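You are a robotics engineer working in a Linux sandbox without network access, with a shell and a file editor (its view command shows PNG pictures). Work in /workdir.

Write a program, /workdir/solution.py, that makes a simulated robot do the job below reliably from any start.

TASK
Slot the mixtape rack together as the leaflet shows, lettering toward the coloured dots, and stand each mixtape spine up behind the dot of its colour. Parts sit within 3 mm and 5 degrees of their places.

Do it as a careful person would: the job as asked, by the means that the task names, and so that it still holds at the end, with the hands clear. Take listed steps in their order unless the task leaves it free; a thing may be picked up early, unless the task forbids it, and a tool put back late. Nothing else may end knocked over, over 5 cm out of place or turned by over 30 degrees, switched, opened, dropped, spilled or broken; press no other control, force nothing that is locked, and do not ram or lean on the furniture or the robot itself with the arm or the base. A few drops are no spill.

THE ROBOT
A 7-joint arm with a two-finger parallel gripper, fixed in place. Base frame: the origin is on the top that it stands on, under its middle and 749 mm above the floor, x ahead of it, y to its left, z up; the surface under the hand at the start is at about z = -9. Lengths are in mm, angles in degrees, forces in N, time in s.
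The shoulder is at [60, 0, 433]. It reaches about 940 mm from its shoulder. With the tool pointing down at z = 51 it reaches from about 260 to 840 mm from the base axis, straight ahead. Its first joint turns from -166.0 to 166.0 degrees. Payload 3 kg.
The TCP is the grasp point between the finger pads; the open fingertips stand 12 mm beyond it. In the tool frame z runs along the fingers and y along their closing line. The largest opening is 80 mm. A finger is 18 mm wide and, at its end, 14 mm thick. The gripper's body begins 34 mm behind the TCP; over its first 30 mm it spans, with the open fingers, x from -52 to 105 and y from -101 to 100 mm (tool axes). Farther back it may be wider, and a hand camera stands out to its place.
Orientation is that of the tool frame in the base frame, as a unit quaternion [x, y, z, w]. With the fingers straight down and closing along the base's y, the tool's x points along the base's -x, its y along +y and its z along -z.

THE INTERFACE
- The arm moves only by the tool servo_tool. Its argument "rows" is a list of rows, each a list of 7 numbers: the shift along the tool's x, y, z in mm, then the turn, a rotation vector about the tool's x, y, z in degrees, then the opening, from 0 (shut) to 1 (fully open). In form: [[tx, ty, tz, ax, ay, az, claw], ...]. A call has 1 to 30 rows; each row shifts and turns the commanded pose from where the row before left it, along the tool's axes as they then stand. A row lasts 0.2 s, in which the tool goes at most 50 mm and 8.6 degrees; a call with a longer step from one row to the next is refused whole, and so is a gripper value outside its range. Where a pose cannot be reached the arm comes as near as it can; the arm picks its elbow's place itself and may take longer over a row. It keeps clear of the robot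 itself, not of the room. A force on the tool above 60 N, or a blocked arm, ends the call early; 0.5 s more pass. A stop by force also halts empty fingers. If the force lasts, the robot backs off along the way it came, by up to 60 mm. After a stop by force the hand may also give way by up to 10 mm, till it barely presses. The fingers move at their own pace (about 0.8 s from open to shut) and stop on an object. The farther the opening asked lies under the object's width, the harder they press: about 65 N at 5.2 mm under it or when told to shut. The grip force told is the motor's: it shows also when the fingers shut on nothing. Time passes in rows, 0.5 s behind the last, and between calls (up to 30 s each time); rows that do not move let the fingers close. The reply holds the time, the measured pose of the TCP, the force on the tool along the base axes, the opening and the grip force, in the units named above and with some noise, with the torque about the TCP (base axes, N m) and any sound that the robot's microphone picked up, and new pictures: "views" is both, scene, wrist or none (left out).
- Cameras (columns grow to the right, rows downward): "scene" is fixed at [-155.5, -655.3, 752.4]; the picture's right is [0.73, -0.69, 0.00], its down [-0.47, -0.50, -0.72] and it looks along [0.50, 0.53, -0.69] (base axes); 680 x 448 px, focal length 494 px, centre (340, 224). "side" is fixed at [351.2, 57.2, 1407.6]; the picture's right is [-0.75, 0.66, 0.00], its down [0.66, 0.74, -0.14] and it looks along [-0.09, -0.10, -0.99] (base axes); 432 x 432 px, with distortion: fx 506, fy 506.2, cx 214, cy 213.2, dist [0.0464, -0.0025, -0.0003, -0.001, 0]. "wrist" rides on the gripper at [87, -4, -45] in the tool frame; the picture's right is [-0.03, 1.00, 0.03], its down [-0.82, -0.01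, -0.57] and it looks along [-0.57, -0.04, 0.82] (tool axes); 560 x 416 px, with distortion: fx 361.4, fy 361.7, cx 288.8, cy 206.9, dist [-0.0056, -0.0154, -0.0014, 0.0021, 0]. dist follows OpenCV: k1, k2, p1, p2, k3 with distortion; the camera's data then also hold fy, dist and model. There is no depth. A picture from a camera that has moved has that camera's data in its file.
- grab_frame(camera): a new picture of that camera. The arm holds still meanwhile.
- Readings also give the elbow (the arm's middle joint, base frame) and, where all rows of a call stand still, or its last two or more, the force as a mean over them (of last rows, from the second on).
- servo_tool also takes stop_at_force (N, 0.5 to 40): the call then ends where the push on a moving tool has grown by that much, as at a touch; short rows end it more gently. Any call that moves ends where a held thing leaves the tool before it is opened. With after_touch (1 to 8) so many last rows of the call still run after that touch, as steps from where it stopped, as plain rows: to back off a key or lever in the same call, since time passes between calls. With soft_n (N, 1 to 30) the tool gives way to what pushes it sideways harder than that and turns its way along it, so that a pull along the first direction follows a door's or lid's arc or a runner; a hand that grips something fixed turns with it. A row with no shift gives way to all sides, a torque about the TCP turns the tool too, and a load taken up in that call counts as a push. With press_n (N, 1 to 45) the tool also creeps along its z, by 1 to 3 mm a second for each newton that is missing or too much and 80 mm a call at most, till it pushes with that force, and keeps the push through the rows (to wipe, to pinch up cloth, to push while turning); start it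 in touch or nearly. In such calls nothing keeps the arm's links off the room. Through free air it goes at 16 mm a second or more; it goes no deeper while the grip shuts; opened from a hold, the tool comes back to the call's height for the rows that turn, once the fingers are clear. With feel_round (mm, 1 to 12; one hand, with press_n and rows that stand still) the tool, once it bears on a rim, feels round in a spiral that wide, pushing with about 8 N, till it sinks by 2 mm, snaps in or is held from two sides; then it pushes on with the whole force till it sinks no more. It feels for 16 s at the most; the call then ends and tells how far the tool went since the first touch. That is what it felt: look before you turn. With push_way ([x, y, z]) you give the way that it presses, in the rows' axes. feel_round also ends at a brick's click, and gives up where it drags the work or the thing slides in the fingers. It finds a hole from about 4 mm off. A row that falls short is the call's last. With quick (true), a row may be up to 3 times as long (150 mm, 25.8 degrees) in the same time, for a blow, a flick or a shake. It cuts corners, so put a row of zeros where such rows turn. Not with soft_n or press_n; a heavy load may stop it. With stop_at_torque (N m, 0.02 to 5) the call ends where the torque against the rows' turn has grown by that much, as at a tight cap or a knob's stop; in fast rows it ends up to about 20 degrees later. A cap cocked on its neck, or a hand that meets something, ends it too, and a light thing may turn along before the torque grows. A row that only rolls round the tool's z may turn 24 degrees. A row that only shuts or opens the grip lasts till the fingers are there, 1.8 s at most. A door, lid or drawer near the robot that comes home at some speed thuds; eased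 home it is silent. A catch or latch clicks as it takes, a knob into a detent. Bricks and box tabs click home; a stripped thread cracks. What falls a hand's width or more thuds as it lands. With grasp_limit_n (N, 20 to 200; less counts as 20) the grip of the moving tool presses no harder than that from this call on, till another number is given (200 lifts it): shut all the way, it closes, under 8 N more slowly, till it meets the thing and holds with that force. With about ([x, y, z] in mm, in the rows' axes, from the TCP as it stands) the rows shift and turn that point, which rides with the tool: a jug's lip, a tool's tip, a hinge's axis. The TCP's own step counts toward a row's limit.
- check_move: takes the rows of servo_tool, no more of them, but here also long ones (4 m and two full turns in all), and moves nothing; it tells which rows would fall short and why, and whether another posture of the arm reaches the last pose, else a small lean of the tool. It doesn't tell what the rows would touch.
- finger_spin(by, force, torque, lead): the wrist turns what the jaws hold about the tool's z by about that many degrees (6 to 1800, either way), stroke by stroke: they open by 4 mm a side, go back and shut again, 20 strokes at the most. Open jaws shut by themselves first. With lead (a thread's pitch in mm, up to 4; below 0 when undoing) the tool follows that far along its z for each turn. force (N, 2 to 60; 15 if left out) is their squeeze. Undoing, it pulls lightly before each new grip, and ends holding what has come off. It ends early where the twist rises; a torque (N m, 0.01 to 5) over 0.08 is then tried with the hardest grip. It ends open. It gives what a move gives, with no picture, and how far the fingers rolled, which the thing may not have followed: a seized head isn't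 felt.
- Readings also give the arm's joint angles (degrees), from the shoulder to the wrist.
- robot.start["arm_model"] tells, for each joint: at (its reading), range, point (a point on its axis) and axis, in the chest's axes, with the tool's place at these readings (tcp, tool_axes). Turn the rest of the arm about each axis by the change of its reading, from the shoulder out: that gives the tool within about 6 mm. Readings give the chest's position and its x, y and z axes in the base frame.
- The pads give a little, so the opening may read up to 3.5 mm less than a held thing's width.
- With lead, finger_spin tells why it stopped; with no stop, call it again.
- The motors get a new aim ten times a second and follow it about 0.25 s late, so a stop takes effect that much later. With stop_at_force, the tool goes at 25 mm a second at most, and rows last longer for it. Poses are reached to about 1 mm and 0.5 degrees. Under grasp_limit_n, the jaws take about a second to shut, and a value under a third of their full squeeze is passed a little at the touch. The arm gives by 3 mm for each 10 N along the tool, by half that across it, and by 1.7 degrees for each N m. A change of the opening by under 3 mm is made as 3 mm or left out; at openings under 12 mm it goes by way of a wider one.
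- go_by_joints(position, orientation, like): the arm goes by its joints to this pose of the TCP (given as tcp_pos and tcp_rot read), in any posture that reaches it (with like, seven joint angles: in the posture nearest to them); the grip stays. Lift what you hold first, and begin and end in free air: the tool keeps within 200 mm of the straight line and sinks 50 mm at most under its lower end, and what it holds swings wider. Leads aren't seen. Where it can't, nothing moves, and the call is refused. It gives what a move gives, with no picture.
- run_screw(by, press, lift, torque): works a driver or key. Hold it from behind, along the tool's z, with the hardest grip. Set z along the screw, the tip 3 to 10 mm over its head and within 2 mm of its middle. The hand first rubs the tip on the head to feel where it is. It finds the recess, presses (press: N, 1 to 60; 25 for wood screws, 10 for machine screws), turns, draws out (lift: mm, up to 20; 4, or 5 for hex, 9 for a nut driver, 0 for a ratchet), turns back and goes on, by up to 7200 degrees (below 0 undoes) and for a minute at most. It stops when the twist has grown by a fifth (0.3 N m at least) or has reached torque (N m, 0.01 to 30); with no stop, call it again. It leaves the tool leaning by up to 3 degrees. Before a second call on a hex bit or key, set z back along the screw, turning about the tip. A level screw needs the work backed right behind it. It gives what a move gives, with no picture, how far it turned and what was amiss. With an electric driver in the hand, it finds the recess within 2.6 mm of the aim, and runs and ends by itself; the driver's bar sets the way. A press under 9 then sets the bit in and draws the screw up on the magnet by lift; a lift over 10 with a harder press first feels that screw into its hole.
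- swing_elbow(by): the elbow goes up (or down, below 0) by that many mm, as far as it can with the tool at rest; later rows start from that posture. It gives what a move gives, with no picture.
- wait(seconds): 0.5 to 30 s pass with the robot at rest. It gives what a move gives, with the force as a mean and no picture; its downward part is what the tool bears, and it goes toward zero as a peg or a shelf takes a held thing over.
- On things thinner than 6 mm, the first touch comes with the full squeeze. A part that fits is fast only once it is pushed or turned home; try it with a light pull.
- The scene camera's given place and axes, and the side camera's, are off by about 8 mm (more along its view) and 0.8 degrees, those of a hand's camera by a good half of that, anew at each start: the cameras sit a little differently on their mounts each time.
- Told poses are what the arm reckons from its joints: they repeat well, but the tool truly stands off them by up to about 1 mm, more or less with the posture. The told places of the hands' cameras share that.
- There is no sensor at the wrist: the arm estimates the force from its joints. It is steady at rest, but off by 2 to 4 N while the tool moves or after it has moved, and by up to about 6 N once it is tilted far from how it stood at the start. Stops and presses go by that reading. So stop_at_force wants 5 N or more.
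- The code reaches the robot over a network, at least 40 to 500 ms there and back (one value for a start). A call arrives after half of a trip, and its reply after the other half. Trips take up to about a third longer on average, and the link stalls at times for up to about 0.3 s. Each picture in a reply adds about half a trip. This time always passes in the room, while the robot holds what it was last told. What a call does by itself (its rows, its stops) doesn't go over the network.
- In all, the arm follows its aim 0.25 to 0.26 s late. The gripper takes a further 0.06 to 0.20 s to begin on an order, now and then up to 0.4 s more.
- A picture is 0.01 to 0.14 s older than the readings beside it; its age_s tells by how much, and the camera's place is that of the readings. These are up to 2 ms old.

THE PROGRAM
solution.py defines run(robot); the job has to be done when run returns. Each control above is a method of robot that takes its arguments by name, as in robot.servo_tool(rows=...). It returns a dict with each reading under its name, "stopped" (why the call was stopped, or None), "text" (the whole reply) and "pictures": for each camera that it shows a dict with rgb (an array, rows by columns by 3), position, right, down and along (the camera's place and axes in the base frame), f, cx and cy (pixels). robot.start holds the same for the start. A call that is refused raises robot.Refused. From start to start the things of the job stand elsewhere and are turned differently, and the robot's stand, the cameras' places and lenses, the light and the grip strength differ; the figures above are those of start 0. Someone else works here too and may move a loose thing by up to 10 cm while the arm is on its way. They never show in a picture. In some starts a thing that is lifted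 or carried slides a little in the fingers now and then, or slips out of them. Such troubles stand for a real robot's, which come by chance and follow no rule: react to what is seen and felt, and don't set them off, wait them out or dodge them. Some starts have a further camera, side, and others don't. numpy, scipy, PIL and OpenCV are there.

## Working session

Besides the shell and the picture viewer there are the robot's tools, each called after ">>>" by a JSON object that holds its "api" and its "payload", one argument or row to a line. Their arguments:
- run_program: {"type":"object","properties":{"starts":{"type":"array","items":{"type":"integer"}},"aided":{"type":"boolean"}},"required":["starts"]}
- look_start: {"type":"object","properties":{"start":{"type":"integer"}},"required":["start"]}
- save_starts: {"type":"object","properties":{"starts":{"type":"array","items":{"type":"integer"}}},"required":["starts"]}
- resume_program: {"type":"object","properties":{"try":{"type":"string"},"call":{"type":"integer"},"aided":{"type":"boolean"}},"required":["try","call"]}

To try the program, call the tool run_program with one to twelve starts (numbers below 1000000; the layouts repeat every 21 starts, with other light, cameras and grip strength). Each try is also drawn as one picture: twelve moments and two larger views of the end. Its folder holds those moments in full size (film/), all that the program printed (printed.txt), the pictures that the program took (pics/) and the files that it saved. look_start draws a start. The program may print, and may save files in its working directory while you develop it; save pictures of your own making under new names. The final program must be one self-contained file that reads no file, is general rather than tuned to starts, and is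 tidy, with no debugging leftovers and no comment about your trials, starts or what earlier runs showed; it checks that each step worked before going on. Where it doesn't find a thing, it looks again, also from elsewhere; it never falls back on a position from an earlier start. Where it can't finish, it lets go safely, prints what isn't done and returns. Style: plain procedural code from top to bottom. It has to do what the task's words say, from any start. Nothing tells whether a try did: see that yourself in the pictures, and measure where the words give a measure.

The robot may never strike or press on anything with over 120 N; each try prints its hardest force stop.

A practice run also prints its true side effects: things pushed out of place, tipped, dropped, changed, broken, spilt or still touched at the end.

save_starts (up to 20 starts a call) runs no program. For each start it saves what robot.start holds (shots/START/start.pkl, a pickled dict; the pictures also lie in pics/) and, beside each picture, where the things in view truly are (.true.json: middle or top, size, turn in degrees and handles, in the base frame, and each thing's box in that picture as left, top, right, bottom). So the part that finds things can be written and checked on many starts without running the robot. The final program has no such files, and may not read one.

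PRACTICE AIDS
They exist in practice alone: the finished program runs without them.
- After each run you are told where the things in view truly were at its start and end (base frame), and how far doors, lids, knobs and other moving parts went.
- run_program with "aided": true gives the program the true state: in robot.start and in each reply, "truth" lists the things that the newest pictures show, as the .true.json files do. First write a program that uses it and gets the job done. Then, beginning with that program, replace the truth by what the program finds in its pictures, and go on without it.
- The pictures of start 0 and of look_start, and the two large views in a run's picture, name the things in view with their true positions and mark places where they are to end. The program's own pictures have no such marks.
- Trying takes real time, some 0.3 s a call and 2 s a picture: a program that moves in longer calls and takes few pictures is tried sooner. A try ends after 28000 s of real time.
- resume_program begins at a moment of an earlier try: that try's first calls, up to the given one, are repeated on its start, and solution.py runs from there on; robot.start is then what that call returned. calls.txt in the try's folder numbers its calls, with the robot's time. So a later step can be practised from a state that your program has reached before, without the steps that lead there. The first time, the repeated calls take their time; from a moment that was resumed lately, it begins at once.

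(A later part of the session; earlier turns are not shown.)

>>> {"api": "run_program", "payload": {
  "starts": [101,102,103,104,105,106,107,108,109,111,112,116],
  "aided": true
}}

```text
start 101: the program ran to its end; ended at 2310 s after 958 calls; force stops 0; side effects: none; picture: runs/034_start101/film.png
truly, at the start (base frame, mm): rack divider middle [341.0, 243.0, 33.0], turned 174.0 degrees; rack divider middle [336.0, 198.0, 33.0], turned 174.0 degrees; rack divider middle [331.0, 152.0, 33.0], turned 174.0 degrees; rack divider middle [326.0, 107.0, 33.0], turned 174.0 degrees; front rail middle [178.0, -101.0, 21.0], turned 84.0 degrees; rack sign middle [427.0, -128.0, 52.0], turned 84.0 degrees; red mixtape middle [334.0, -489.0, 38.0], turned 174.0 degrees; orange mixtape middle [198.0, -420.0, 38.0], turned 174.0 degrees; yellow mixtape middle [342.0, -418.0, 38.0], turned 174.0 degrees; green mixtape middle [195.0, -383.0, 38.0], turned 174.0 degrees; teal mixtape middle [349.0, -346.0, 38.0], turned 174.0 degrees; blue mixtape middle [194.0, -456.0, 38.0], turned 174.0 degrees; purple mixtape middle [338.0, -454.0, 38.0], turned 174.0 degrees; pink mixtape middle [346.0, -382.0, 38.0], turned 174.0 degrees; white mixtape middle [206.0, -348.0, 38.0], turned 174.0 degrees; mixtape rack leaflet middle [583.0, -80.0, 130.0], turned -96.0 degrees
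truly, at the end (base frame, mm): rack divider middle [320.0, 45.0, 38.0], turned 174.0 degrees; rack divider middle [308.0, -61.0, 38.0], turned 174.0 degrees; rack divider middle [297.0, -167.0, 38.0], turned 174.0 degrees; rack divider middle [286.0, -273.0, 38.0], turned 174.0 degrees; front rail middle [245.0, -108.0, 50.0], turned 84.0 degrees; rack sign middle [360.0, -120.0, 80.0], turned -96.0 degrees; red mixtape middle [317.0, 25.0, 58.0], turned -7.0 degrees; orange mixtape middle [314.0, -8.0, 58.0], turned 174.0 degrees; yellow mixtape middle [311.0, -42.0, 58.0], turned 174.0 degrees; green mixtape middle [306.0, -81.0, 58.0], turned -6.0 degrees; teal mixtape middle [303.0, -114.0, 58.0], turned 175.0 degrees; blue mixtape middle [298.0, -147.0, 58.0], turned -6.0 degrees; purple mixtape middle [295.0, -187.0, 58.0], turned 173.0 degrees; pink mixtape middle [290.0, -220.0, 58.0], turned -5.0 degrees; white mixtape middle [287.0, -253.0, 58.0], turned 174.0 degrees; tape rack base middle [303.0, -114.0, 20.0], turned -96.0 degrees
divider 4: the fingers don't hold it
the mixtape for dot 1: the fingers don't hold it
the mixtape for dot 3: the fingers don't hold it
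the mixtape for dot 5: the fingers don't hold it
the mixtape for dot 5: there is no clear way for the arm
the mixtape for dot 5: there is no clear way for the arm
the mixtape for dot 5: there is no clear way for the arm
the mixtape for dot 7: the fingers don't hold it
the mixtape for dot 7: it is not where it was
The rack is built and all mixtapes are in their places.

start 102: the program ran to its end; ended at 1620 s after 726 calls; force stops 0; side effects: none; picture: runs/034_start102/film.png
truly, at the start (base frame, mm): rack divider middle [308.0, 183.0, 30.0], turned 179.0 degrees; rack divider middle [307.0, 138.0, 30.0], turned 179.0 degrees; rack divider middle [306.0, 92.0, 30.0], turned 179.0 degrees; rack divider middle [305.0, 47.0, 30.0], turned 179.0 degrees; front rail middle [175.0, -172.0, 18.0], turned 89.0 degrees; rack sign middle [425.0, -178.0, 49.0], turned 89.0 degrees; red mixtape middle [363.0, -544.0, 34.0], turned 179.0 degrees; orange mixtape middle [222.0, -487.0, 34.0], turned 179.0 degrees; yellow mixtape middle [365.0, -472.0, 34.0], turned 179.0 degrees; green mixtape middle [223.0, -451.0, 34.0], turned 179.0 degrees; teal mixtape middle [367.0, -400.0, 34.0], turned 0.0 degrees; blue mixtape middle [222.0, -523.0, 34.0], turned 179.0 degrees; purple mixtape middle [364.0, -508.0, 34.0], turned 179.0 degrees; pink mixtape middle [366.0, -436.0, 34.0], turned 179.0 degrees; white mixtape middle [224.0, -415.0, 34.0], turned 179.0 degrees; tape rack base middle [300.0, -175.0, 17.0], turned -91.0 degrees
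truly, at the end (base frame, mm): rack divider middle [304.0, -15.0, 35.0], turned -179.0 degrees; rack divider middle [304.0, -121.0, 35.0], turned -179.0 degrees; rack divider middle [305.0, -227.0, 35.0], turned -180.0 degrees; rack divider middle [305.0, -333.0, 35.0], turned -180.0 degrees; front rail middle [247.0, -174.0, 47.0], turned 90.0 degrees; rack sign middle [362.0, -174.0, 77.0], turned -90.0 degrees; red mixtape middle [304.0, -35.0, 55.0], turned -179.0 degrees; orange mixtape middle [306.0, -68.0, 55.0], turned 0.0 degrees; yellow mixtape middle [305.0, -101.0, 54.0], turned 0.0 degrees; green mixtape middle [306.0, -141.0, 55.0], turned 1.0 degrees; teal mixtape middle [303.0, -174.0, 54.0], turned -179.0 degrees; blue mixtape middle [305.0, -207.0, 54.0], turned -180.0 degrees; purple mixtape middle [305.0, -247.0, 55.0], turned 179.0 degrees; pink mixtape middle [304.0, -280.0, 55.0], turned 0.0 degrees; white mixtape middle [305.0, -313.0, 55.0], turned -180.0 degrees; tape rack base middle [304.0, -174.0, 17.0], turned -90.0 degrees
divider 4: the fingers don't hold it
the mixtape for dot 1: the fingers don't hold it
the mixtape for dot 3: the fingers don't hold it
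the mixtape for dot 5: the fingers don't hold it
The rack is built and all mixtapes are in their places.

start 103: the program ran to its end; ended at 2054 s after 824 calls; force stops 1, the hardest at 60 N; side effects: wj swift foot tipped; wj swift high tipped; wj swift collar tipped; wj swift knob tipped; picture: runs/034_start103/film.png
truly, at the start (base frame, mm): rack divider middle [257.0, 254.0, 29.0], turned -166.0 degrees; rack divider middle [261.0, 207.0, 29.0], turned -165.0 degrees; rack divider middle [272.0, 162.0, 29.0], turned -165.0 degrees; rack divider middle [284.0, 117.0, 29.0], turned -165.0 degrees; front rail middle [217.0, -133.0, 17.0], turned 105.0 degrees; rack sign middle [464.0, -69.0, 48.0], turned 105.0 degrees; red mixtape middle [504.0, -445.0, 34.0], turned -165.0 degrees; orange mixtape middle [350.0, -428.0, 34.0], turned -165.0 degrees; yellow mixtape middle [486.0, -374.0, 34.0], turned -165.0 degrees; green mixtape middle [341.0, -393.0, 34.0], turned -165.0 degrees; teal mixtape middle [467.0, -303.0, 34.0], turned -165.0 degrees; blue mixtape middle [360.0, -464.0, 34.0], turned -165.0 degrees; purple mixtape middle [495.0, -410.0, 34.0], turned -165.0 degrees; pink mixtape middle [477.0, -339.0, 34.0], turned -165.0 degrees; white mixtape middle [332.0, -357.0, 34.0], turned -165.0 degrees; tape rack base middle [340.0, -101.0, 16.0], turned -75.0 degrees
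truly, at the end (base frame, mm): rack divider middle [301.0, 51.0, 34.0], turned -165.0 degrees; rack divider middle [328.0, -53.0, 34.0], turned -165.0 degrees; rack divider middle [355.0, -158.0, 34.0], turned -165.0 degrees; rack divider middle [381.0, -262.0, 34.0], turned -165.0 degrees; front rail middle [284.0, -120.0, 46.0], turned 104.0 degrees; rack sign middle [398.0, -91.0, 77.0], turned -76.0 degrees; red mixtape middle [305.0, 31.0, 54.0], turned -165.0 degrees; orange mixtape middle [314.0, -1.0, 55.0], turned 15.0 degrees; yellow mixtape middle [323.0, -34.0, 54.0], turned 14.0 degrees; green mixtape middle [332.0, -73.0, 54.0], turned 15.0 degrees; teal mixtape middle [340.0, -106.0, 54.0], turned 15.0 degrees; blue mixtape middle [349.0, -138.0, 54.0], turned -166.0 degrees; purple mixtape middle [360.0, -177.0, 54.0], turned -166.0 degrees; pink mixtape middle [368.0, -210.0, 54.0], turned 15.0 degrees; white mixtape middle [376.0, -243.0, 54.0], turned -166.0 degrees; tape rack base middle [341.0, -105.0, 16.0], turned -76.0 degrees
divider 4: the fingers don't hold it
divider 4: the fingers don't hold it
divider 4: it caught on something
the mixtape for dot 1: the fingers don't hold it
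the mixtape for dot 3: the fingers don't hold it
the mixtape for dot 5: the fingers don't hold it
The rack is built and all mixtapes are in their places.

start 104: the program ran to its end; ended at 4806 s after 1859 calls; force stops 2, the hardest at 60 N; side effects: none; picture: runs/034_start104/film.png
truly, at the start (base frame, mm): rack divider middle [308.0, -615.0, 34.0], turned 0.0 degrees; rack divider middle [314.0, -569.0, 34.0], turned 0.0 degrees; rack divider middle [308.0, -523.0, 34.0], turned -179.0 degrees; rack divider middle [307.0, -476.0, 34.0], turned 0.0 degrees; front rail middle [432.0, -250.0, 22.0], turned -90.0 degrees; rack sign middle [178.0, -252.0, 53.0], turned -90.0 degrees; red mixtape middle [230.0, 121.0, 39.0], turned 1.0 degrees; orange mixtape middle [375.0, 68.0, 39.0], turned 0.0 degrees; yellow mixtape middle [231.0, 48.0, 39.0], turned 0.0 degrees; green mixtape middle [375.0, 31.0, 39.0], turned 0.0 degrees; teal mixtape middle [231.0, -25.0, 39.0], turned 0.0 degrees; blue mixtape middle [375.0, 104.0, 39.0], turned 0.0 degrees; purple mixtape middle [230.0, 85.0, 39.0], turned 0.0 degrees; pink mixtape middle [238.0, 12.0, 39.0], turned 0.0 degrees; white mixtape middle [375.0, -5.0, 39.0], turned 0.0 degrees; tape rack base middle [305.0, -251.0, 21.0], turned 90.0 degrees
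truly, at the end (base frame, mm): rack divider middle [307.0, -411.0, 39.0], turned -179.0 degrees; rack divider middle [306.0, -304.0, 39.0], turned 1.0 degrees; rack divider middle [305.0, -196.0, 39.0], turned -179.0 degrees; rack divider middle [304.0, -88.0, 39.0], turned 1.0 degrees; front rail middle [364.0, -249.0, 51.0], turned -90.0 degrees; rack sign middle [247.0, -251.0, 82.0], turned 91.0 degrees; red mixtape middle [308.0, -391.0, 59.0], turned 1.0 degrees; orange mixtape middle [307.0, -358.0, 60.0], turned -179.0 degrees; yellow mixtape middle [307.0, -324.0, 60.0], turned 1.0 degrees; green mixtape middle [306.0, -284.0, 59.0], turned 1.0 degrees; teal mixtape middle [260.0, -43.0, 34.0], turned 0.0 degrees; blue mixtape middle [305.0, -216.0, 59.0], turned 180.0 degrees; purple mixtape middle [305.0, -176.0, 59.0], turned 1.0 degrees; pink mixtape middle [305.0, -142.0, 60.0], turned 1.0 degrees; white mixtape middle [305.0, -108.0, 59.0], turned 1.0 degrees; tape rack base middle [306.0, -250.0, 21.0], turned 91.0 degrees
divider 4: the fingers don't hold it
the mixtape for dot 5: the fingers don't hold it
the mixtape for dot 5: no grip brings it to its place
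the mixtape for dot 7: the fingers don't hold it
the mixtape for dot 7: no grip brings it to its place
the mixtape for dot 2: the fingers don't hold it
the mixtape for dot 4: the fingers don't hold it
the mixtape for dot 4: the fingers did not get round it
the mixtape for dot 9: it is not where it was
the mixtape for dot 5: no grip brings it to its place
the mixtape for dot 5: no grip brings it to its place
the mixtape for dot 5: no grip brings it to its place
Not done: the mixtape for dot 5

start 105: the program ran to its end; ended at 3212 s after 1341 calls; force stops 1, the hardest at 60 N; side effects: none; picture: runs/034_start105/film.png
truly, at the start (base frame, mm): rack divider middle [371.0, 243.0, 29.0], turned 169.0 degrees; rack divider middle [363.0, 199.0, 29.0], turned 169.0 degrees; rack divider middle [354.0, 155.0, 29.0], turned 169.0 degrees; rack divider middle [346.0, 111.0, 29.0], turned 169.0 degrees; front rail middle [179.0, -73.0, 17.0], turned 83.0 degrees; rack sign middle [428.0, -128.0, 47.0], turned 79.0 degrees; red mixtape middle [309.0, -476.0, 33.0], turned 169.0 degrees; orange mixtape middle [180.0, -398.0, 33.0], turned 169.0 degrees; yellow mixtape middle [322.0, -406.0, 33.0], turned 169.0 degrees; green mixtape middle [187.0, -362.0, 33.0], turned 169.0 degrees; teal mixtape middle [335.0, -336.0, 33.0], turned 169.0 degrees; blue mixtape middle [174.0, -433.0, 33.0], turned 169.0 degrees; purple mixtape middle [315.0, -441.0, 33.0], turned 169.0 degrees; pink mixtape middle [328.0, -371.0, 33.0], turned 169.0 degrees; white mixtape middle [193.0, -327.0, 33.0], turned 168.0 degrees; mixtape rack leaflet middle [621.0, 20.0, 128.0], turned -98.0 degrees
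truly, at the end (base frame, mm): rack divider middle [336.0, 55.0, 33.0], turned 169.0 degrees; rack divider middle [316.0, -48.0, 33.0], turned 169.0 degrees; rack divider middle [296.0, -151.0, 33.0], turned 169.0 degrees; rack divider middle [276.0, -254.0, 33.0], turned 169.0 degrees; front rail middle [250.0, -89.0, 45.0], turned 79.0 degrees; rack sign middle [362.0, -110.0, 75.0], turned -101.0 degrees; red mixtape middle [332.0, 36.0, 53.0], turned -11.0 degrees; orange mixtape middle [326.0, 3.0, 53.0], turned -12.0 degrees; yellow mixtape middle [330.0, -402.0, 33.0], turned 169.0 degrees; green mixtape middle [312.0, -67.0, 54.0], turned -10.0 degrees; teal mixtape middle [306.0, -100.0, 53.0], turned 170.0 degrees; blue mixtape middle [299.0, -132.0, 53.0], turned -11.0 degrees; purple mixtape middle [292.0, -170.0, 53.0], turned -10.0 degrees; pink mixtape middle [286.0, -203.0, 53.0], turned 169.0 degrees; white mixtape middle [280.0, -235.0, 53.0], turned 169.0 degrees; tape rack base middle [306.0, -100.0, 16.0], turned -101.0 degrees
divider 4: the fingers don't hold it
the mixtape for dot 1: the fingers don't hold it
the mixtape for dot 1: it is not where it was
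the mixtape for dot 1: it is not where it was
the mixtape for dot 1: it is not where it was
the mixtape for dot 1: it is not where it was
the mixtape for dot 1: it is not where it was
the mixtape for dot 1: the fingers did not get round it
the mixtape for dot 1: the arm was stopped on its way (the held thing left the tool; the commanded pose is now the measured one)
the mixtape for dot 3: no grip brings it to its place
the mixtape for dot 4: the fingers don't hold it
the mixtape for dot 6: the fingers don't hold it
the mixtape for dot 8: the fingers don't hold it
the mixtape for dot 3: it is not where it was
the mixtape for dot 3: it is not where it was
the mixtape for dot 3: it is not where it was
the mixtape for dot 3: it is not where it was
the mixtape for dot 3: it is not where it was
the mixtape for dot 3: it is not where it was
the mixtape for dot 3: it is not where it was
the mixtape for dot 3: it is not where it was
the mixtape for dot 3: it is not where it was
gave up

start 106: the program ran to its end; ended at 2801 s after 1199 calls; force stops 2, the hardest at 60 N; side effects: none; picture: runs/034_start106/film.png
truly, at the start (base frame, mm): rack divider middle [313.0, 48.0, 29.0], turned 174.0 degrees; rack divider middle [309.0, 3.0, 29.0], turned 174.0 degrees; rack divider middle [304.0, -43.0, 29.0], turned -5.0 degrees; rack divider middle [300.0, -89.0, 29.0], turned 174.0 degrees; front rail middle [152.0, -299.0, 17.0], turned 84.0 degrees; rack sign middle [404.0, -324.0, 48.0], turned 84.0 degrees; red mixtape middle [313.0, -688.0, 33.0], turned 174.0 degrees; orange mixtape middle [176.0, -620.0, 33.0], turned 174.0 degrees; yellow mixtape middle [320.0, -616.0, 33.0], turned 174.0 degrees; green mixtape middle [179.0, -584.0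, 33.0], turned 174.0 degrees; teal mixtape middle [328.0, -543.0, 33.0], turned 174.0 degrees; blue mixtape middle [172.0, -656.0, 33.0], turned 174.0 degrees; purple mixtape middle [317.0, -652.0, 33.0], turned -6.0 degrees; pink mixtape middle [324.0, -579.0, 33.0], turned 174.0 degrees; white mixtape middle [183.0, -547.0, 33.0], turned 174.0 degrees; tape rack base middle [278.0, -312.0, 16.0], turned -96.0 degrees
truly, at the end (base frame, mm): rack divider middle [294.0, -151.0, 34.0], turned 174.0 degrees; rack divider middle [283.0, -258.0, 34.0], turned 174.0 degrees; rack divider middle [273.0, -365.0, 34.0], turned -6.0 degrees; rack divider middle [262.0, -471.0, 34.0], turned 174.0 degrees; front rail middle [220.0, -306.0, 46.0], turned 84.0 degrees; rack sign middle [336.0, -317.0, 76.0], turned -96.0 degrees; red mixtape middle [293.0, -172.0, 54.0], turned 174.0 degrees; orange mixtape middle [289.0, -205.0, 54.0], turned 174.0 degrees; yellow mixtape middle [285.0, -238.0, 54.0], turned 175.0 degrees; green mixtape middle [282.0, -278.0, 54.0], turned 174.0 degrees; teal mixtape middle [277.0, -311.0, 53.0], turned 175.0 degrees; blue mixtape middle [275.0, -345.0, 54.0], turned 175.0 degrees; purple mixtape middle [270.0, -385.0, 53.0], turned -7.0 degrees; pink mixtape middle [267.0, -418.0, 54.0], turned -6.0 degrees; white mixtape middle [264.0, -451.0, 53.0], turned 174.0 degrees; tape rack base middle [278.0, -311.0, 16.0], turned -96.0 degrees
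divider 4: the fingers don't hold it
the mixtape for dot 1: the fingers don't hold it
the mixtape for dot 1: no grip brings it to its place
the mixtape for dot 3: the fingers don't hold it
the mixtape for dot 5: the fingers don't hold it
the mixtape for dot 5: no grip brings it to its place
the mixtape for dot 6: the fingers don't hold it
the mixtape for dot 1: it is not where it was
the mixtape for dot 1: it is not where it was
the mixtape for dot 1: it is not where it was
the mixtape for dot 1: it is not where it was
the mixtape for dot 1: it is not where it was
the mixtape for dot 1: it is not where it was
the mixtape for dot 1: it is not where it was
the mixtape for dot 1: it is not where it was
the mixtape for dot 5: it is not where it was
the mixtape for dot 5: something is in the way where it was to stand
the mixtape for dot 1: it is not where it was
the mixtape for dot 1: the fingers don't hold it
The rack is built and all mixtapes are in their places.

start 107: the program ran to its end; ended at 3428 s after 1378 calls; force stops 1, the hardest at 60 N; side effects: none; picture: runs/034_start107/film.png
truly, at the start (base frame, mm): rack divider middle [406.0, 78.0, 33.0], turned 148.0 degrees; rack divider middle [382.0, 38.0, 33.0], turned 148.0 degrees; rack divider middle [357.0, -2.0, 33.0], turned 148.0 degrees; rack divider middle [332.0, -42.0, 33.0], turned 148.0 degrees; front rail middle [103.0, -170.0, 21.0], turned 58.0 degrees; rack sign middle [323.0, -305.0, 52.0], turned 58.0 degrees; red mixtape middle [77.0, -599.0, 37.0], turned 148.0 degrees; orange mixtape middle [-19.0, -475.0, 37.0], turned 149.0 degrees; yellow mixtape middle [116.0, -536.0, 37.0], turned 148.0 degrees; green mixtape middle [0.0, -443.0, 37.0], turned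 148.0 degrees; teal mixtape middle [155.0, -473.0, 37.0], turned 148.0 degrees; blue mixtape middle [-39.0, -507.0, 37.0], turned 148.0 degrees; purple mixtape middle [96.0, -568.0, 37.0], turned 148.0 degrees; pink mixtape middle [135.0, -504.0, 37.0], turned 148.0 degrees; white mixtape middle [20.0, -412.0, 37.0], turned 148.0 degrees; duster middle [-132.0, -682.0, 8.0], its own corners [[-170.0, -635.0, 5.0], [-208.0, -707.0, -6.0], [-28.0, -669.0, -6.0], [-36.0, -580.0, -4.0]], 32% lying open
truly, at the end (base frame, mm): rack divider middle [342.0, -86.0, 38.0], turned -34.0 degrees; rack divider middle [281.0, -177.0, 38.0], turned 146.0 degrees; rack divider middle [220.0, -267.0, 38.0], turned 146.0 degrees; rack divider middle [158.0, -358.0, 38.0], turned 146.0 degrees; front rail middle [201.0, -189.0, 50.0], turned 56.0 degrees; rack sign middle [299.0, -255.0, 81.0], turned -124.0 degrees; red mixtape middle [331.0, -103.0, 58.0], turned -34.0 degrees; orange mixtape middle [312.0, -131.0, 58.0], turned 147.0 degrees; yellow mixtape middle [292.0, -159.0, 58.0], turned -34.0 degrees; green mixtape middle [269.0, -193.0, 59.0], turned -35.0 degrees; teal mixtape middle [181.0, -455.0, 37.0], turned 146.0 degrees; blue mixtape middle [231.0, -250.0, 59.0], turned -35.0 degrees; purple mixtape middle [208.0, -285.0, 58.0], turned 145.0 degrees; pink mixtape middle [189.0, -313.0, 58.0], turned -34.0 degrees; white mixtape middle [169.0, -341.0, 58.0], turned 146.0 degrees; mixtape rack leaflet middle [577.0, -199.0, 116.0], turned -125.0 degrees
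divider 4: the fingers don't hold it
divider 4: the fingers don't hold it
divider 4: the fingers did not get round it
divider 4: the fingers did not get round it
divider 4: the fingers did not get round it
divider 4: the fingers did not get round it
divider 4: the fingers did not get round it
divider 4: the fingers did not get round it
divider 4: the fingers did not get round it
divider 4: the fingers did not get round it
divider 4: the fingers did not get round it
the mixtape for dot 1: the fingers don't hold it
the mixtape for dot 3: the fingers don't hold it
the mixtape for dot 5: no grip brings it to its place
the mixtape for dot 6: the fingers don't hold it
the mixtape for dot 9: it is not where it was
the mixtape for dot 5: it is not where it was
the mixtape for dot 5: it is not where it was
the mixtape for dot 5: it is not where it was
the mixtape for dot 5: it is not where it was
the mixtape for dot 5: it is not where it was
the mixtape for dot 5: it is not where it was
gave up

start 108: the program ran to its end; ended at 526 s after 215 calls; force stops 0; side effects: none; picture: runs/034_start108/film.png
truly, at the start (base frame, mm): rack divider middle [274.0, 209.0, 39.0], turned -175.0 degrees; rack divider middle [272.0, 162.0, 39.0], turned -175.0 degrees; rack divider middle [283.0, 115.0, 39.0], turned -175.0 degrees; rack divider middle [287.0, 68.0, 39.0], turned -174.0 degrees; front rail middle [180.0, -173.0, 26.0], turned 95.0 degrees; rack sign middle [438.0, -148.0, 58.0], turned 95.0 degrees; red mixtape middle [418.0, -533.0, 43.0], turned -175.0 degrees; orange mixtape middle [266.0, -491.0, 43.0], turned -174.0 degrees; yellow mixtape middle [411.0, -458.0, 43.0], turned -175.0 degrees; green mixtape middle [263.0, -454.0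, 43.0], turned -175.0 degrees; teal mixtape middle [404.0, -384.0, 43.0], turned -175.0 degrees; blue mixtape middle [270.0, -528.0, 43.0], turned -175.0 degrees; purple mixtape middle [415.0, -495.0, 43.0], turned -175.0 degrees; pink mixtape middle [408.0, -421.0, 43.0], turned -175.0 degrees; white mixtape middle [259.0, -417.0, 43.0], turned -175.0 degrees; tape rack base middle [309.0, -160.0, 25.0], turned -85.0 degrees
truly, at the end (base frame, mm): rack divider middle [293.0, 31.0, 27.0], turned -175.0 degrees; rack divider middle [304.0, -106.0, 44.0], turned -175.0 degrees; rack divider middle [314.0, -215.0, 43.0], turned -175.0 degrees; rack divider middle [324.0, -325.0, 44.0], turned -175.0 degrees; front rail middle [180.0, -173.0, 26.0], turned 95.0 degrees; rack sign middle [438.0, -148.0, 58.0], turned 95.0 degrees; red mixtape middle [418.0, -533.0, 43.0], turned -175.0 degrees; orange mixtape middle [266.0, -491.0, 43.0], turned -174.0 degrees; yellow mixtape middle [411.0, -458.0, 43.0], turned -175.0 degrees; green mixtape middle [263.0, -454.0, 43.0], turned -175.0 degrees; teal mixtape middle [404.0, -384.0, 43.0], turned -175.0 degrees; blue mixtape middle [270.0, -528.0, 43.0], turned -175.0 degrees; purple mixtape middle [415.0, -496.0, 43.0], turned -175.0 degrees; pink mixtape middle [408.0, -421.0, 43.0], turned -175.0 degrees; white mixtape middle [259.0, -417.0, 43.0], turned -175.0 degrees; tape rack base middle [309.0, -161.0, 25.0], turned -85.0 degrees
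divider 4: the fingers don't hold it
divider 4: no grip brings it to its place
divider 4: no grip brings it to its place
divider 4: no grip brings it to its place
divider 4: no grip brings it to its place
Not done: divider 4, the sign, the front rail, the mixtape for dot 1, the mixtape for dot 2, the mixtape for dot 3, the mixtape for dot 4, the mixtape for dot 5, the mixtape for dot 6, the mixtape for dot 7, the mixtape for dot 8, the mixtape for dot 9

start 109: the program ran to its end; ended at 2206 s after 1010 calls; force stops 0; side effects: wj mix green was dropped, not set down; wj mix teal was dropped, not set down; wj mix purple was dropped, not set down; picture: runs/034_start109/film.png
truly, at the start (base frame, mm): rack divider middle [238.0, -577.0, 31.0], turned -7.0 degrees; rack divider middle [244.0, -529.0, 31.0], turned -7.0 degrees; rack divider middle [250.0, -482.0, 31.0], turned -7.0 degrees; rack divider middle [256.0, -435.0, 31.0], turned -7.0 degrees; front rail middle [414.0, -220.0, 18.0], turned -106.0 degrees; rack sign middle [154.0, -188.0, 50.0], turned -97.0 degrees; red mixtape middle [257.0, 188.0, 35.0], turned -7.0 degrees; orange mixtape middle [398.0, 114.0, 35.0], turned -7.0 degrees; yellow mixtape middle [247.0, 113.0, 35.0], turned -7.0 degrees; green mixtape middle [393.0, 76.0, 35.0], turned -7.0 degrees; teal mixtape middle [238.0, 38.0, 35.0], turned 173.0 degrees; blue mixtape middle [402.0, 151.0, 35.0], turned -7.0 degrees; purple mixtape middle [252.0, 151.0, 35.0], turned -7.0 degrees; pink mixtape middle [252.0, 75.0, 35.0], turned -7.0 degrees; white mixtape middle [389.0, 39.0, 35.0], turned -7.0 degrees; tape rack base middle [284.0, -204.0, 17.0], turned 83.0 degrees
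truly, at the end (base frame, mm): rack divider middle [265.0, -369.0, 36.0], turned -7.0 degrees; rack divider middle [278.0, -258.0, 36.0], turned -7.0 degrees; rack divider middle [291.0, -148.0, 36.0], turned -7.0 degrees; rack divider middle [304.0, -37.0, 36.0], turned -7.0 degrees; front rail middle [345.0, -211.0, 48.0], turned -97.0 degrees; rack sign middle [225.0, -196.0, 80.0], turned 83.0 degrees; red mixtape middle [268.0, -348.0, 57.0], turned 173.0 degrees; orange mixtape middle [272.0, -314.0, 56.0], turned 173.0 degrees; yellow mixtape middle [277.0, -279.0, 56.0], turned -7.0 degrees; green mixtape middle [281.0, -238.0, 56.0], turned -7.0 degrees; teal mixtape middle [285.0, -203.0, 57.0], turned 173.0 degrees; blue mixtape middle [290.0, -169.0, 56.0], turned -7.0 degrees; purple mixtape middle [294.0, -127.0, 56.0], turned 172.0 degrees; pink mixtape middle [298.0, -93.0, 57.0], turned -8.0 degrees; white mixtape middle [302.0, -58.0, 56.0], turned -7.0 degrees; tape rack base middle [285.0, -203.0, 17.0], turned 83.0 degrees
divider 4: the fingers don't hold it
divider 4: it is not where it was
the mixtape for dot 5: the fingers don't hold it
the mixtape for dot 5: the fingers did not get round it
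the mixtape for dot 1: the fingers don't hold it
the mixtape for dot 1: something is in the way where it was to stand
the mixtape for dot 1: the fingers did not get round it
the mixtape for dot 1: the fingers did not get round it
the mixtape for dot 1: the fingers did not get round it
the mixtape for dot 1: the fingers did not get round it
the mixtape for dot 4: the fingers don't hold it
the mixtape for dot 7: the fingers don't hold it
The rack is built and all mixtapes are in their places.

start 111: the program ran to its end; ended at 2196 s after 825 calls; force stops 0; side effects: none; picture: runs/034_start111/film.png
truly, at the start (base frame, mm): rack divider middle [255.0, 250.0, 39.0], turned -170.0 degrees; rack divider middle [263.0, 204.0, 39.0], turned 11.0 degrees; rack divider middle [272.0, 158.0, 39.0], turned -170.0 degrees; rack divider middle [280.0, 112.0, 39.0], turned -170.0 degrees; front rail middle [194.0, -131.0, 27.0], turned 110.0 degrees; rack sign middle [447.0, -88.0, 58.0], turned 100.0 degrees; red mixtape middle [469.0, -466.0, 43.0], turned -170.0 degrees; orange mixtape middle [306.0, -440.0, 43.0], turned 11.0 degrees; yellow mixtape middle [446.0, -396.0, 43.0], turned -170.0 degrees; green mixtape middle [300.0, -404.0, 43.0], turned -170.0 degrees; teal mixtape middle [420.0, -325.0, 43.0], turned -170.0 degrees; blue mixtape middle [313.0, -476.0, 43.0], turned -170.0 degrees; purple mixtape middle [453.0, -432.0, 43.0], turned -170.0 degrees; pink mixtape middle [440.0, -359.0, 43.0], turned -170.0 degrees; white mixtape middle [293.0, -367.0, 43.0], turned 10.0 degrees; tape rack base middle [321.0, -111.0, 25.0], turned -80.0 degrees
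truly, at the end (base frame, mm): rack divider middle [292.0, 50.0, 44.0], turned -169.0 degrees; rack divider middle [314.0, -57.0, 44.0], turned 12.0 degrees; rack divider middle [336.0, -163.0, 44.0], turned -168.0 degrees; rack divider middle [358.0, -269.0, 44.0], turned -169.0 degrees; front rail middle [267.0, -122.0, 56.0], turned 102.0 degrees; rack sign middle [383.0, -98.0, 87.0], turned -78.0 degrees; red mixtape middle [296.0, 29.0, 64.0], turned -168.0 degrees; orange mixtape middle [302.0, -4.0, 64.0], turned 12.0 degrees; yellow mixtape middle [309.0, -37.0, 64.0], turned 12.0 degrees; green mixtape middle [318.0, -77.0, 64.0], turned 12.0 degrees; teal mixtape middle [325.0, -110.0, 64.0], turned -167.0 degrees; blue mixtape middle [332.0, -143.0, 64.0], turned -168.0 degrees; purple mixtape middle [340.0, -183.0, 64.0], turned -169.0 degrees; pink mixtape middle [347.0, -216.0, 64.0], turned 11.0 degrees; white mixtape middle [353.0, -250.0, 64.0], turned 12.0 degrees; tape rack base middle [325.0, -110.0, 25.0], turned -78.0 degrees
divider 4: the fingers don't hold it
the mixtape for dot 5: the fingers don't hold it
the mixtape for dot 2: the fingers don't hold it
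the mixtape for dot 4: the fingers don't hold it
the mixtape for dot 7: the fingers don't hold it
the mixtape for dot 7: it is not where it was
The rack is built and all mixtapes are in their places.

start 112: the program ran to its end; ended at 3098 s after 1337 calls; force stops 0; side effects: wj swift foot tipped; wj swift low tipped; wj swift high tipped; wj swift collar tipped; wj swift knob tipped; wj mix pink was dropped, not set down; picture: runs/034_start112/film.png
truly, at the start (base frame, mm): rack divider middle [345.0, 132.0, 36.0], turned 171.0 degrees; rack divider middle [346.0, 86.0, 36.0], turned 171.0 degrees; rack divider middle [331.0, 42.0, 36.0], turned 171.0 degrees; rack divider middle [324.0, -4.0, 36.0], turned 171.0 degrees; front rail middle [166.0, -204.0, 24.0], turned 81.0 degrees; rack sign middle [414.0, -243.0, 55.0], turned 81.0 degrees; red mixtape middle [304.0, -599.0, 40.0], turned 171.0 degrees; orange mixtape middle [171.0, -524.0, 40.0], turned 172.0 degrees; yellow mixtape middle [315.0, -528.0, 40.0], turned 171.0 degrees; green mixtape middle [177.0, -488.0, 40.0], turned 171.0 degrees; teal mixtape middle [326.0, -456.0, 40.0], turned 171.0 degrees; blue mixtape middle [165.0, -559.0, 40.0], turned 171.0 degrees; purple mixtape middle [309.0, -563.0, 40.0], turned 171.0 degrees; pink mixtape middle [320.0, -492.0, 40.0], turned -10.0 degrees; white mixtape middle [182.0, -452.0, 40.0], turned 171.0 degrees; tape rack base middle [290.0, -223.0, 23.0], turned -99.0 degrees
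truly, at the end (base frame, mm): rack divider middle [314.0, -63.0, 41.0], turned -9.0 degrees; rack divider middle [297.0, -168.0, 41.0], turned 171.0 degrees; rack divider middle [281.0, -273.0, 41.0], turned 171.0 degrees; rack divider middle [264.0, -379.0, 41.0], turned 171.0 degrees; front rail middle [232.0, -212.0, 53.0], turned 81.0 degrees; rack sign middle [346.0, -230.0, 83.0], turned -99.0 degrees; red mixtape middle [312.0, -83.0, 60.0], turned -8.0 degrees; orange mixtape middle [305.0, -116.0, 61.0], turned -8.0 degrees; yellow mixtape middle [300.0, -148.0, 60.0], turned -9.0 degrees; green mixtape middle [295.0, -188.0, 60.0], turned 170.0 degrees; teal mixtape middle [288.0, -221.0, 60.0], turned -9.0 degrees; blue mixtape middle [283.0, -254.0, 60.0], turned 172.0 degrees; purple mixtape middle [278.0, -293.0, 60.0], turned 171.0 degrees; pink mixtape middle [263.0, -470.0, 22.0], turned -9.0 degrees; white mixtape middle [268.0, -359.0, 61.0], turned 171.0 degrees; mixtape rack leaflet middle [610.0, -32.0, 129.0], turned -97.0 degrees
divider 4: the fingers don't hold it
divider 4: it caught on something
divider 4: it is not where it was
the mixtape for dot 1: the fingers don't hold it
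the mixtape for dot 3: no grip brings it to its place
the mixtape for dot 4: the fingers don't hold it
the mixtape for dot 4: the fingers did not get round it
the mixtape for dot 6: the fingers don't hold it
the mixtape for dot 8: the fingers don't hold it
the mixtape for dot 8: no grip brings it to its place
the mixtape for dot 3: it is not where it was
the mixtape for dot 3: it is not where it was
the mixtape for dot 3: it is not where it was
the mixtape for dot 3: it is not where it was
the mixtape for dot 3: it is not where it was
the mixtape for dot 3: it is not where it was
the mixtape for dot 3: it is not where it was
the mixtape for dot 3: it is not where it was
the mixtape for dot 8: it is not where it was
the mixtape for dot 8: it is not where it was
the mixtape for dot 8: no grip brings it to its place
the mixtape for dot 8: it is not where it was
the mixtape for dot 8: it is not where it was
the mixtape for dot 8: it is not where it was
gave up

start 116: the program ran to its end; ended at 1997 s after 852 calls; force stops 1, the hardest at 60 N; side effects: wj mix orange was dropped, not set down; wj mix teal was dropped, not set down; wj rack wall0 was dropped, not set down; picture: runs/034_start116/film.png
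truly, at the start (base frame, mm): rack divider middle [317.0, -56.0, 39.0], turned 173.0 degrees; rack divider middle [312.0, -102.0, 39.0], turned 173.0 degrees; rack divider middle [306.0, -148.0, 39.0], turned 173.0 degrees; rack divider middle [306.0, -195.0, 39.0], turned 173.0 degrees; front rail middle [145.0, -408.0, 27.0], turned -89.0 degrees; rack sign middle [399.0, -435.0, 58.0], turned 83.0 degrees; red mixtape middle [298.0, -801.0, 43.0], turned 173.0 degrees; orange mixtape middle [160.0, -728.0, 43.0], turned 173.0 degrees; yellow mixtape middle [307.0, -728.0, 43.0], turned 173.0 degrees; green mixtape middle [165.0, -691.0, 43.0], turned 173.0 degrees; teal mixtape middle [316.0, -655.0, 43.0], turned 173.0 degrees; blue mixtape middle [156.0, -764.0, 43.0], turned 173.0 degrees; purple mixtape middle [302.0, -764.0, 43.0], turned 173.0 degrees; pink mixtape middle [311.0, -691.0, 43.0], turned 173.0 degrees; white mixtape middle [169.0, -655.0, 43.0], turned 173.0 degrees; tape rack base middle [272.0, -419.0, 25.0], turned -97.0 degrees
truly, at the end (base frame, mm): rack divider middle [293.0, -258.0, 44.0], turned 173.0 degrees; rack divider middle [279.0, -365.0, 44.0], turned 173.0 degrees; rack divider middle [266.0, -473.0, 44.0], turned 173.0 degrees; rack divider middle [252.0, -580.0, 44.0], turned 173.0 degrees; front rail middle [214.0, -411.0, 56.0], turned -97.0 degrees; rack sign middle [331.0, -426.0, 87.0], turned -97.0 degrees; red mixtape middle [290.0, -278.0, 63.0], turned -7.0 degrees; orange mixtape middle [157.0, -758.0, 27.0], turned 173.0 degrees; yellow mixtape middle [284.0, -345.0, 64.0], turned 173.0 degrees; green mixtape middle [166.0, -692.0, 43.0], turned 173.0 degrees; teal mixtape middle [369.0, -626.0, 24.0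], turned -144.0 degrees; blue mixtape middle [247.0, -630.0, 38.0], turned 169.0 degrees; purple mixtape middle [302.0, -764.0, 43.0], turned 173.0 degrees; pink mixtape middle [311.0, -691.0, 43.0], turned 173.0 degrees; white mixtape middle [168.0, -662.0, 45.0], turned 173.0 degrees; tape rack base middle [272.0, -419.0, 25.0], turned -97.0 degrees
divider 4: the fingers don't hold it
the mixtape for dot 2: the fingers don't hold it
the mixtape for dot 2: no grip brings it to its place
the mixtape for dot 4: it is not where it was
the mixtape for dot 4: the fingers did not get round it
the mixtape for dot 4: the fingers did not get round it
the mixtape for dot 4: the fingers did not get round it
the mixtape for dot 4: the fingers did not get round it
the mixtape for dot 4: the fingers did not get round it
the mixtape for dot 4: the fingers did not get round it
the mixtape for dot 4: the fingers did not get round it
the mixtape for dot 5: the fingers don't hold it
the mixtape for dot 5: no grip brings it to its place
the mixtape for dot 6: the arm was stopped on its way (the held thing left the tool; the commanded pose is now the measured one)
the mixtape for dot 6: no grip brings it to its place
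the mixtape for dot 7: no grip brings it to its place
the mixtape for dot 8: no grip brings it to its place
the mixtape for dot 9: no grip brings it to its place
the mixtape for dot 1: the fingers don't hold it
the mixtape for dot 7: it is not where it was
the mixtape for dot 7: it is not where it was
the mixtape for dot 7: it is not where it was
the mixtape for dot 7: it is not where it was
the mixtape for dot 7: it is not where it was
the mixtape for dot 7: it is not where it was
the mixtape for dot 7: it is not where it was
the mixtape for dot 7: it is not where it was
gave up
```

```bash
cd /workdir && ls runs | tail -20 && wc -l src/* && cat tmp/devtail.py && cat build.sh
```

```text
033_start92
033_start93
033_start94
033_start95
033_start96
033_start97
033_start98
033_start99
034_start101
034_start102
034_start103
034_start104
034_start105
034_start106
034_start107
034_start108
034_start109
034_start111
034_start112
034_start116
    59 src/a_head.py
    72 src/b_shapes.py
   233 src/c_fit.py
   219 src/d_find.py
   111 src/e_arm.py
   205 src/f_move.py
   286 src/g_survey.py
   226 src/h_grasp.py
   545 src/i_work.py
  1956 total


DEV = {'truth':[]}
KIND={'rack divider':'divider','front rail':'rail','rack sign':'sign','tape rack base':'base'}
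def log(*a):
    np.set_printoptions(suppress=True,precision=1,linewidth=170,formatter={'float_kind':lambda x:'%.1f'%x})
    with open("log.txt","a") as f: print(*[("STOP" if isinstance(x,str) and "as much as was asked" in x else round(float(x),3) if isinstance(x,(float,np.floating)) else x) for x in a],file=f)
def dump(world,views):
    import pickle
    V=[{k:(x.astype(np.float16) if k=='image' else x) for k,x in v.items() if k not in('edges','lines')} for v in views]
    pickle.dump(dict(views=V,ordered=True,world={k:x for k,x in world.items() if k!='reply'},truth=DEV['robot'].start.get('truth')),open('survey.pkl','wb'))
def snap(robot,world):
    import pickle
    r=robot.grab_frame(camera="wrist");DEV['truth']=r.get('truth') or []
    v=wrist_view(world, r["pictures"]["wrist"], world["reply"]["gripper_width"]);DEV['n']=DEV.get('n',0)+1
    log(' snap',DEV['n'],'t',world['reply']['time_s'])
    with open('snaps.pkl','ab') as f: T=[{k:x for k,x in t.items() if k not in('form','colours')} for t in world['things']];pickle.dump(({k:x for k,x in world.items() if k!='reply'}|{'truth':DEV['truth'],'things':T,'base':T[0] if T else None},v['width']),f)
    return v
def _kind(t): return KIND.get(t['name'],'tape' if t['name'].endswith('mixtape') else None)
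def true_error(world,part):
    P=world['tool']@bounds(world,part)[0]
    e=[(moved(inverse(P),[t['centre']])[0],t['tilt'],np.ptp(t['foot_top_z'])-size_of(world,part['kind'])[2]) for t in DEV['truth'] if _kind(t)==part['kind']]
    if e: log('  true',*min(e,key=lambda x:np.linalg.norm(x[0])))
def true_changes(world):
    for t in DEV['truth']:
        if _kind(t) and min([np.linalg.norm(bounds(world,x)[0][:3,3]-t['centre']) for x in world['things'] if x['kind']==_kind(t)]+[999])>4: log('UNKNOWN',t['name'],t['centre'],t['yaw'],t['tilt'],t['foot_top_z'])
_note=note
def note(world,reply,aim):
    _note(world,reply,aim)
    x={k:v for k,v in reply.items() if k not in DEV['robot'].start and k!='stops so far' and 'allow' not in k and 'mean' not in k and 'as much as' not in str(v)}
    if x: log('  !!',reply['time_s'],str(x)[:150],reply['tcp_pos'])

_run=run
def run(robot):
    import time
    t=time.time()
    try: _run(robot)
    except SystemError: print('gave up')
    r=robot.grab_frame(camera='scene')
    import pickle;pickle.dump(r.get('truth'),open('end.pkl','wb'));log('END real',round(time.time()-t),'cpu',round(time.process_time()))

DROPS={'tape':(1,3,5,7),'divider':(4,)};STOP=''
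def dev_drop(robot,world,part,job):
    k=part['kind'];seen=DEV.setdefault('jobs'+k,[])
    if k==STOP: raise SystemError
    if job['name'] in seen: return
    seen.append(job['name'])
    if len(seen) in DROPS.get(k,()) and not part.get('fallen'):
        rng=np.random.default_rng(int(abs(world['tool'][0,3])))
        A=world['aim'];P=A@part['pose'];d=(seats(world,job)[0]-P)[:3,3]*[1,1,0];d=unit(d)*min(np.linalg.norm(d),330)*rng.uniform(0.05,0.75)
        if k=='tape' and len(seen) in (1,3): d=np.array([0,0,-rng.uniform(20,70)])
        g=shift(*d+[0,0,15])@shift(*A[:3,3])@turn(*P[:3,:3]@(rng.uniform(-1,1,3)*([5,3,3] if d[2] else [6,6,12 if k in('tape','divider') else 2])))@shift(*-A[:3,3])@A
        slide(robot,world,(g,10),stop_at_force=15);log('DROP',k,six_of(inverse(world['kit'])@world['tool']@part['pose']));set_opening(robot,world,40);set_opening(robot,world,0)
def dev_trouble():
    DEV['troubles']=DEV.get('troubles',0)+1
    if DEV['troubles']>20: raise SystemError
#!/bin/bash
cd /workdir
if [ "$1" = final ]; then cat src/[a-z]_*.py | grep -v '#dev$' > solution.py; else cat src/[a-z]_*.py tmp/devtail.py > solution.py; fi
python3 -c "import ast;ast.parse(open('solution.py').read())"; python3 -m pyflakes solution.py 2>/dev/null; wc -l solution.py
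```

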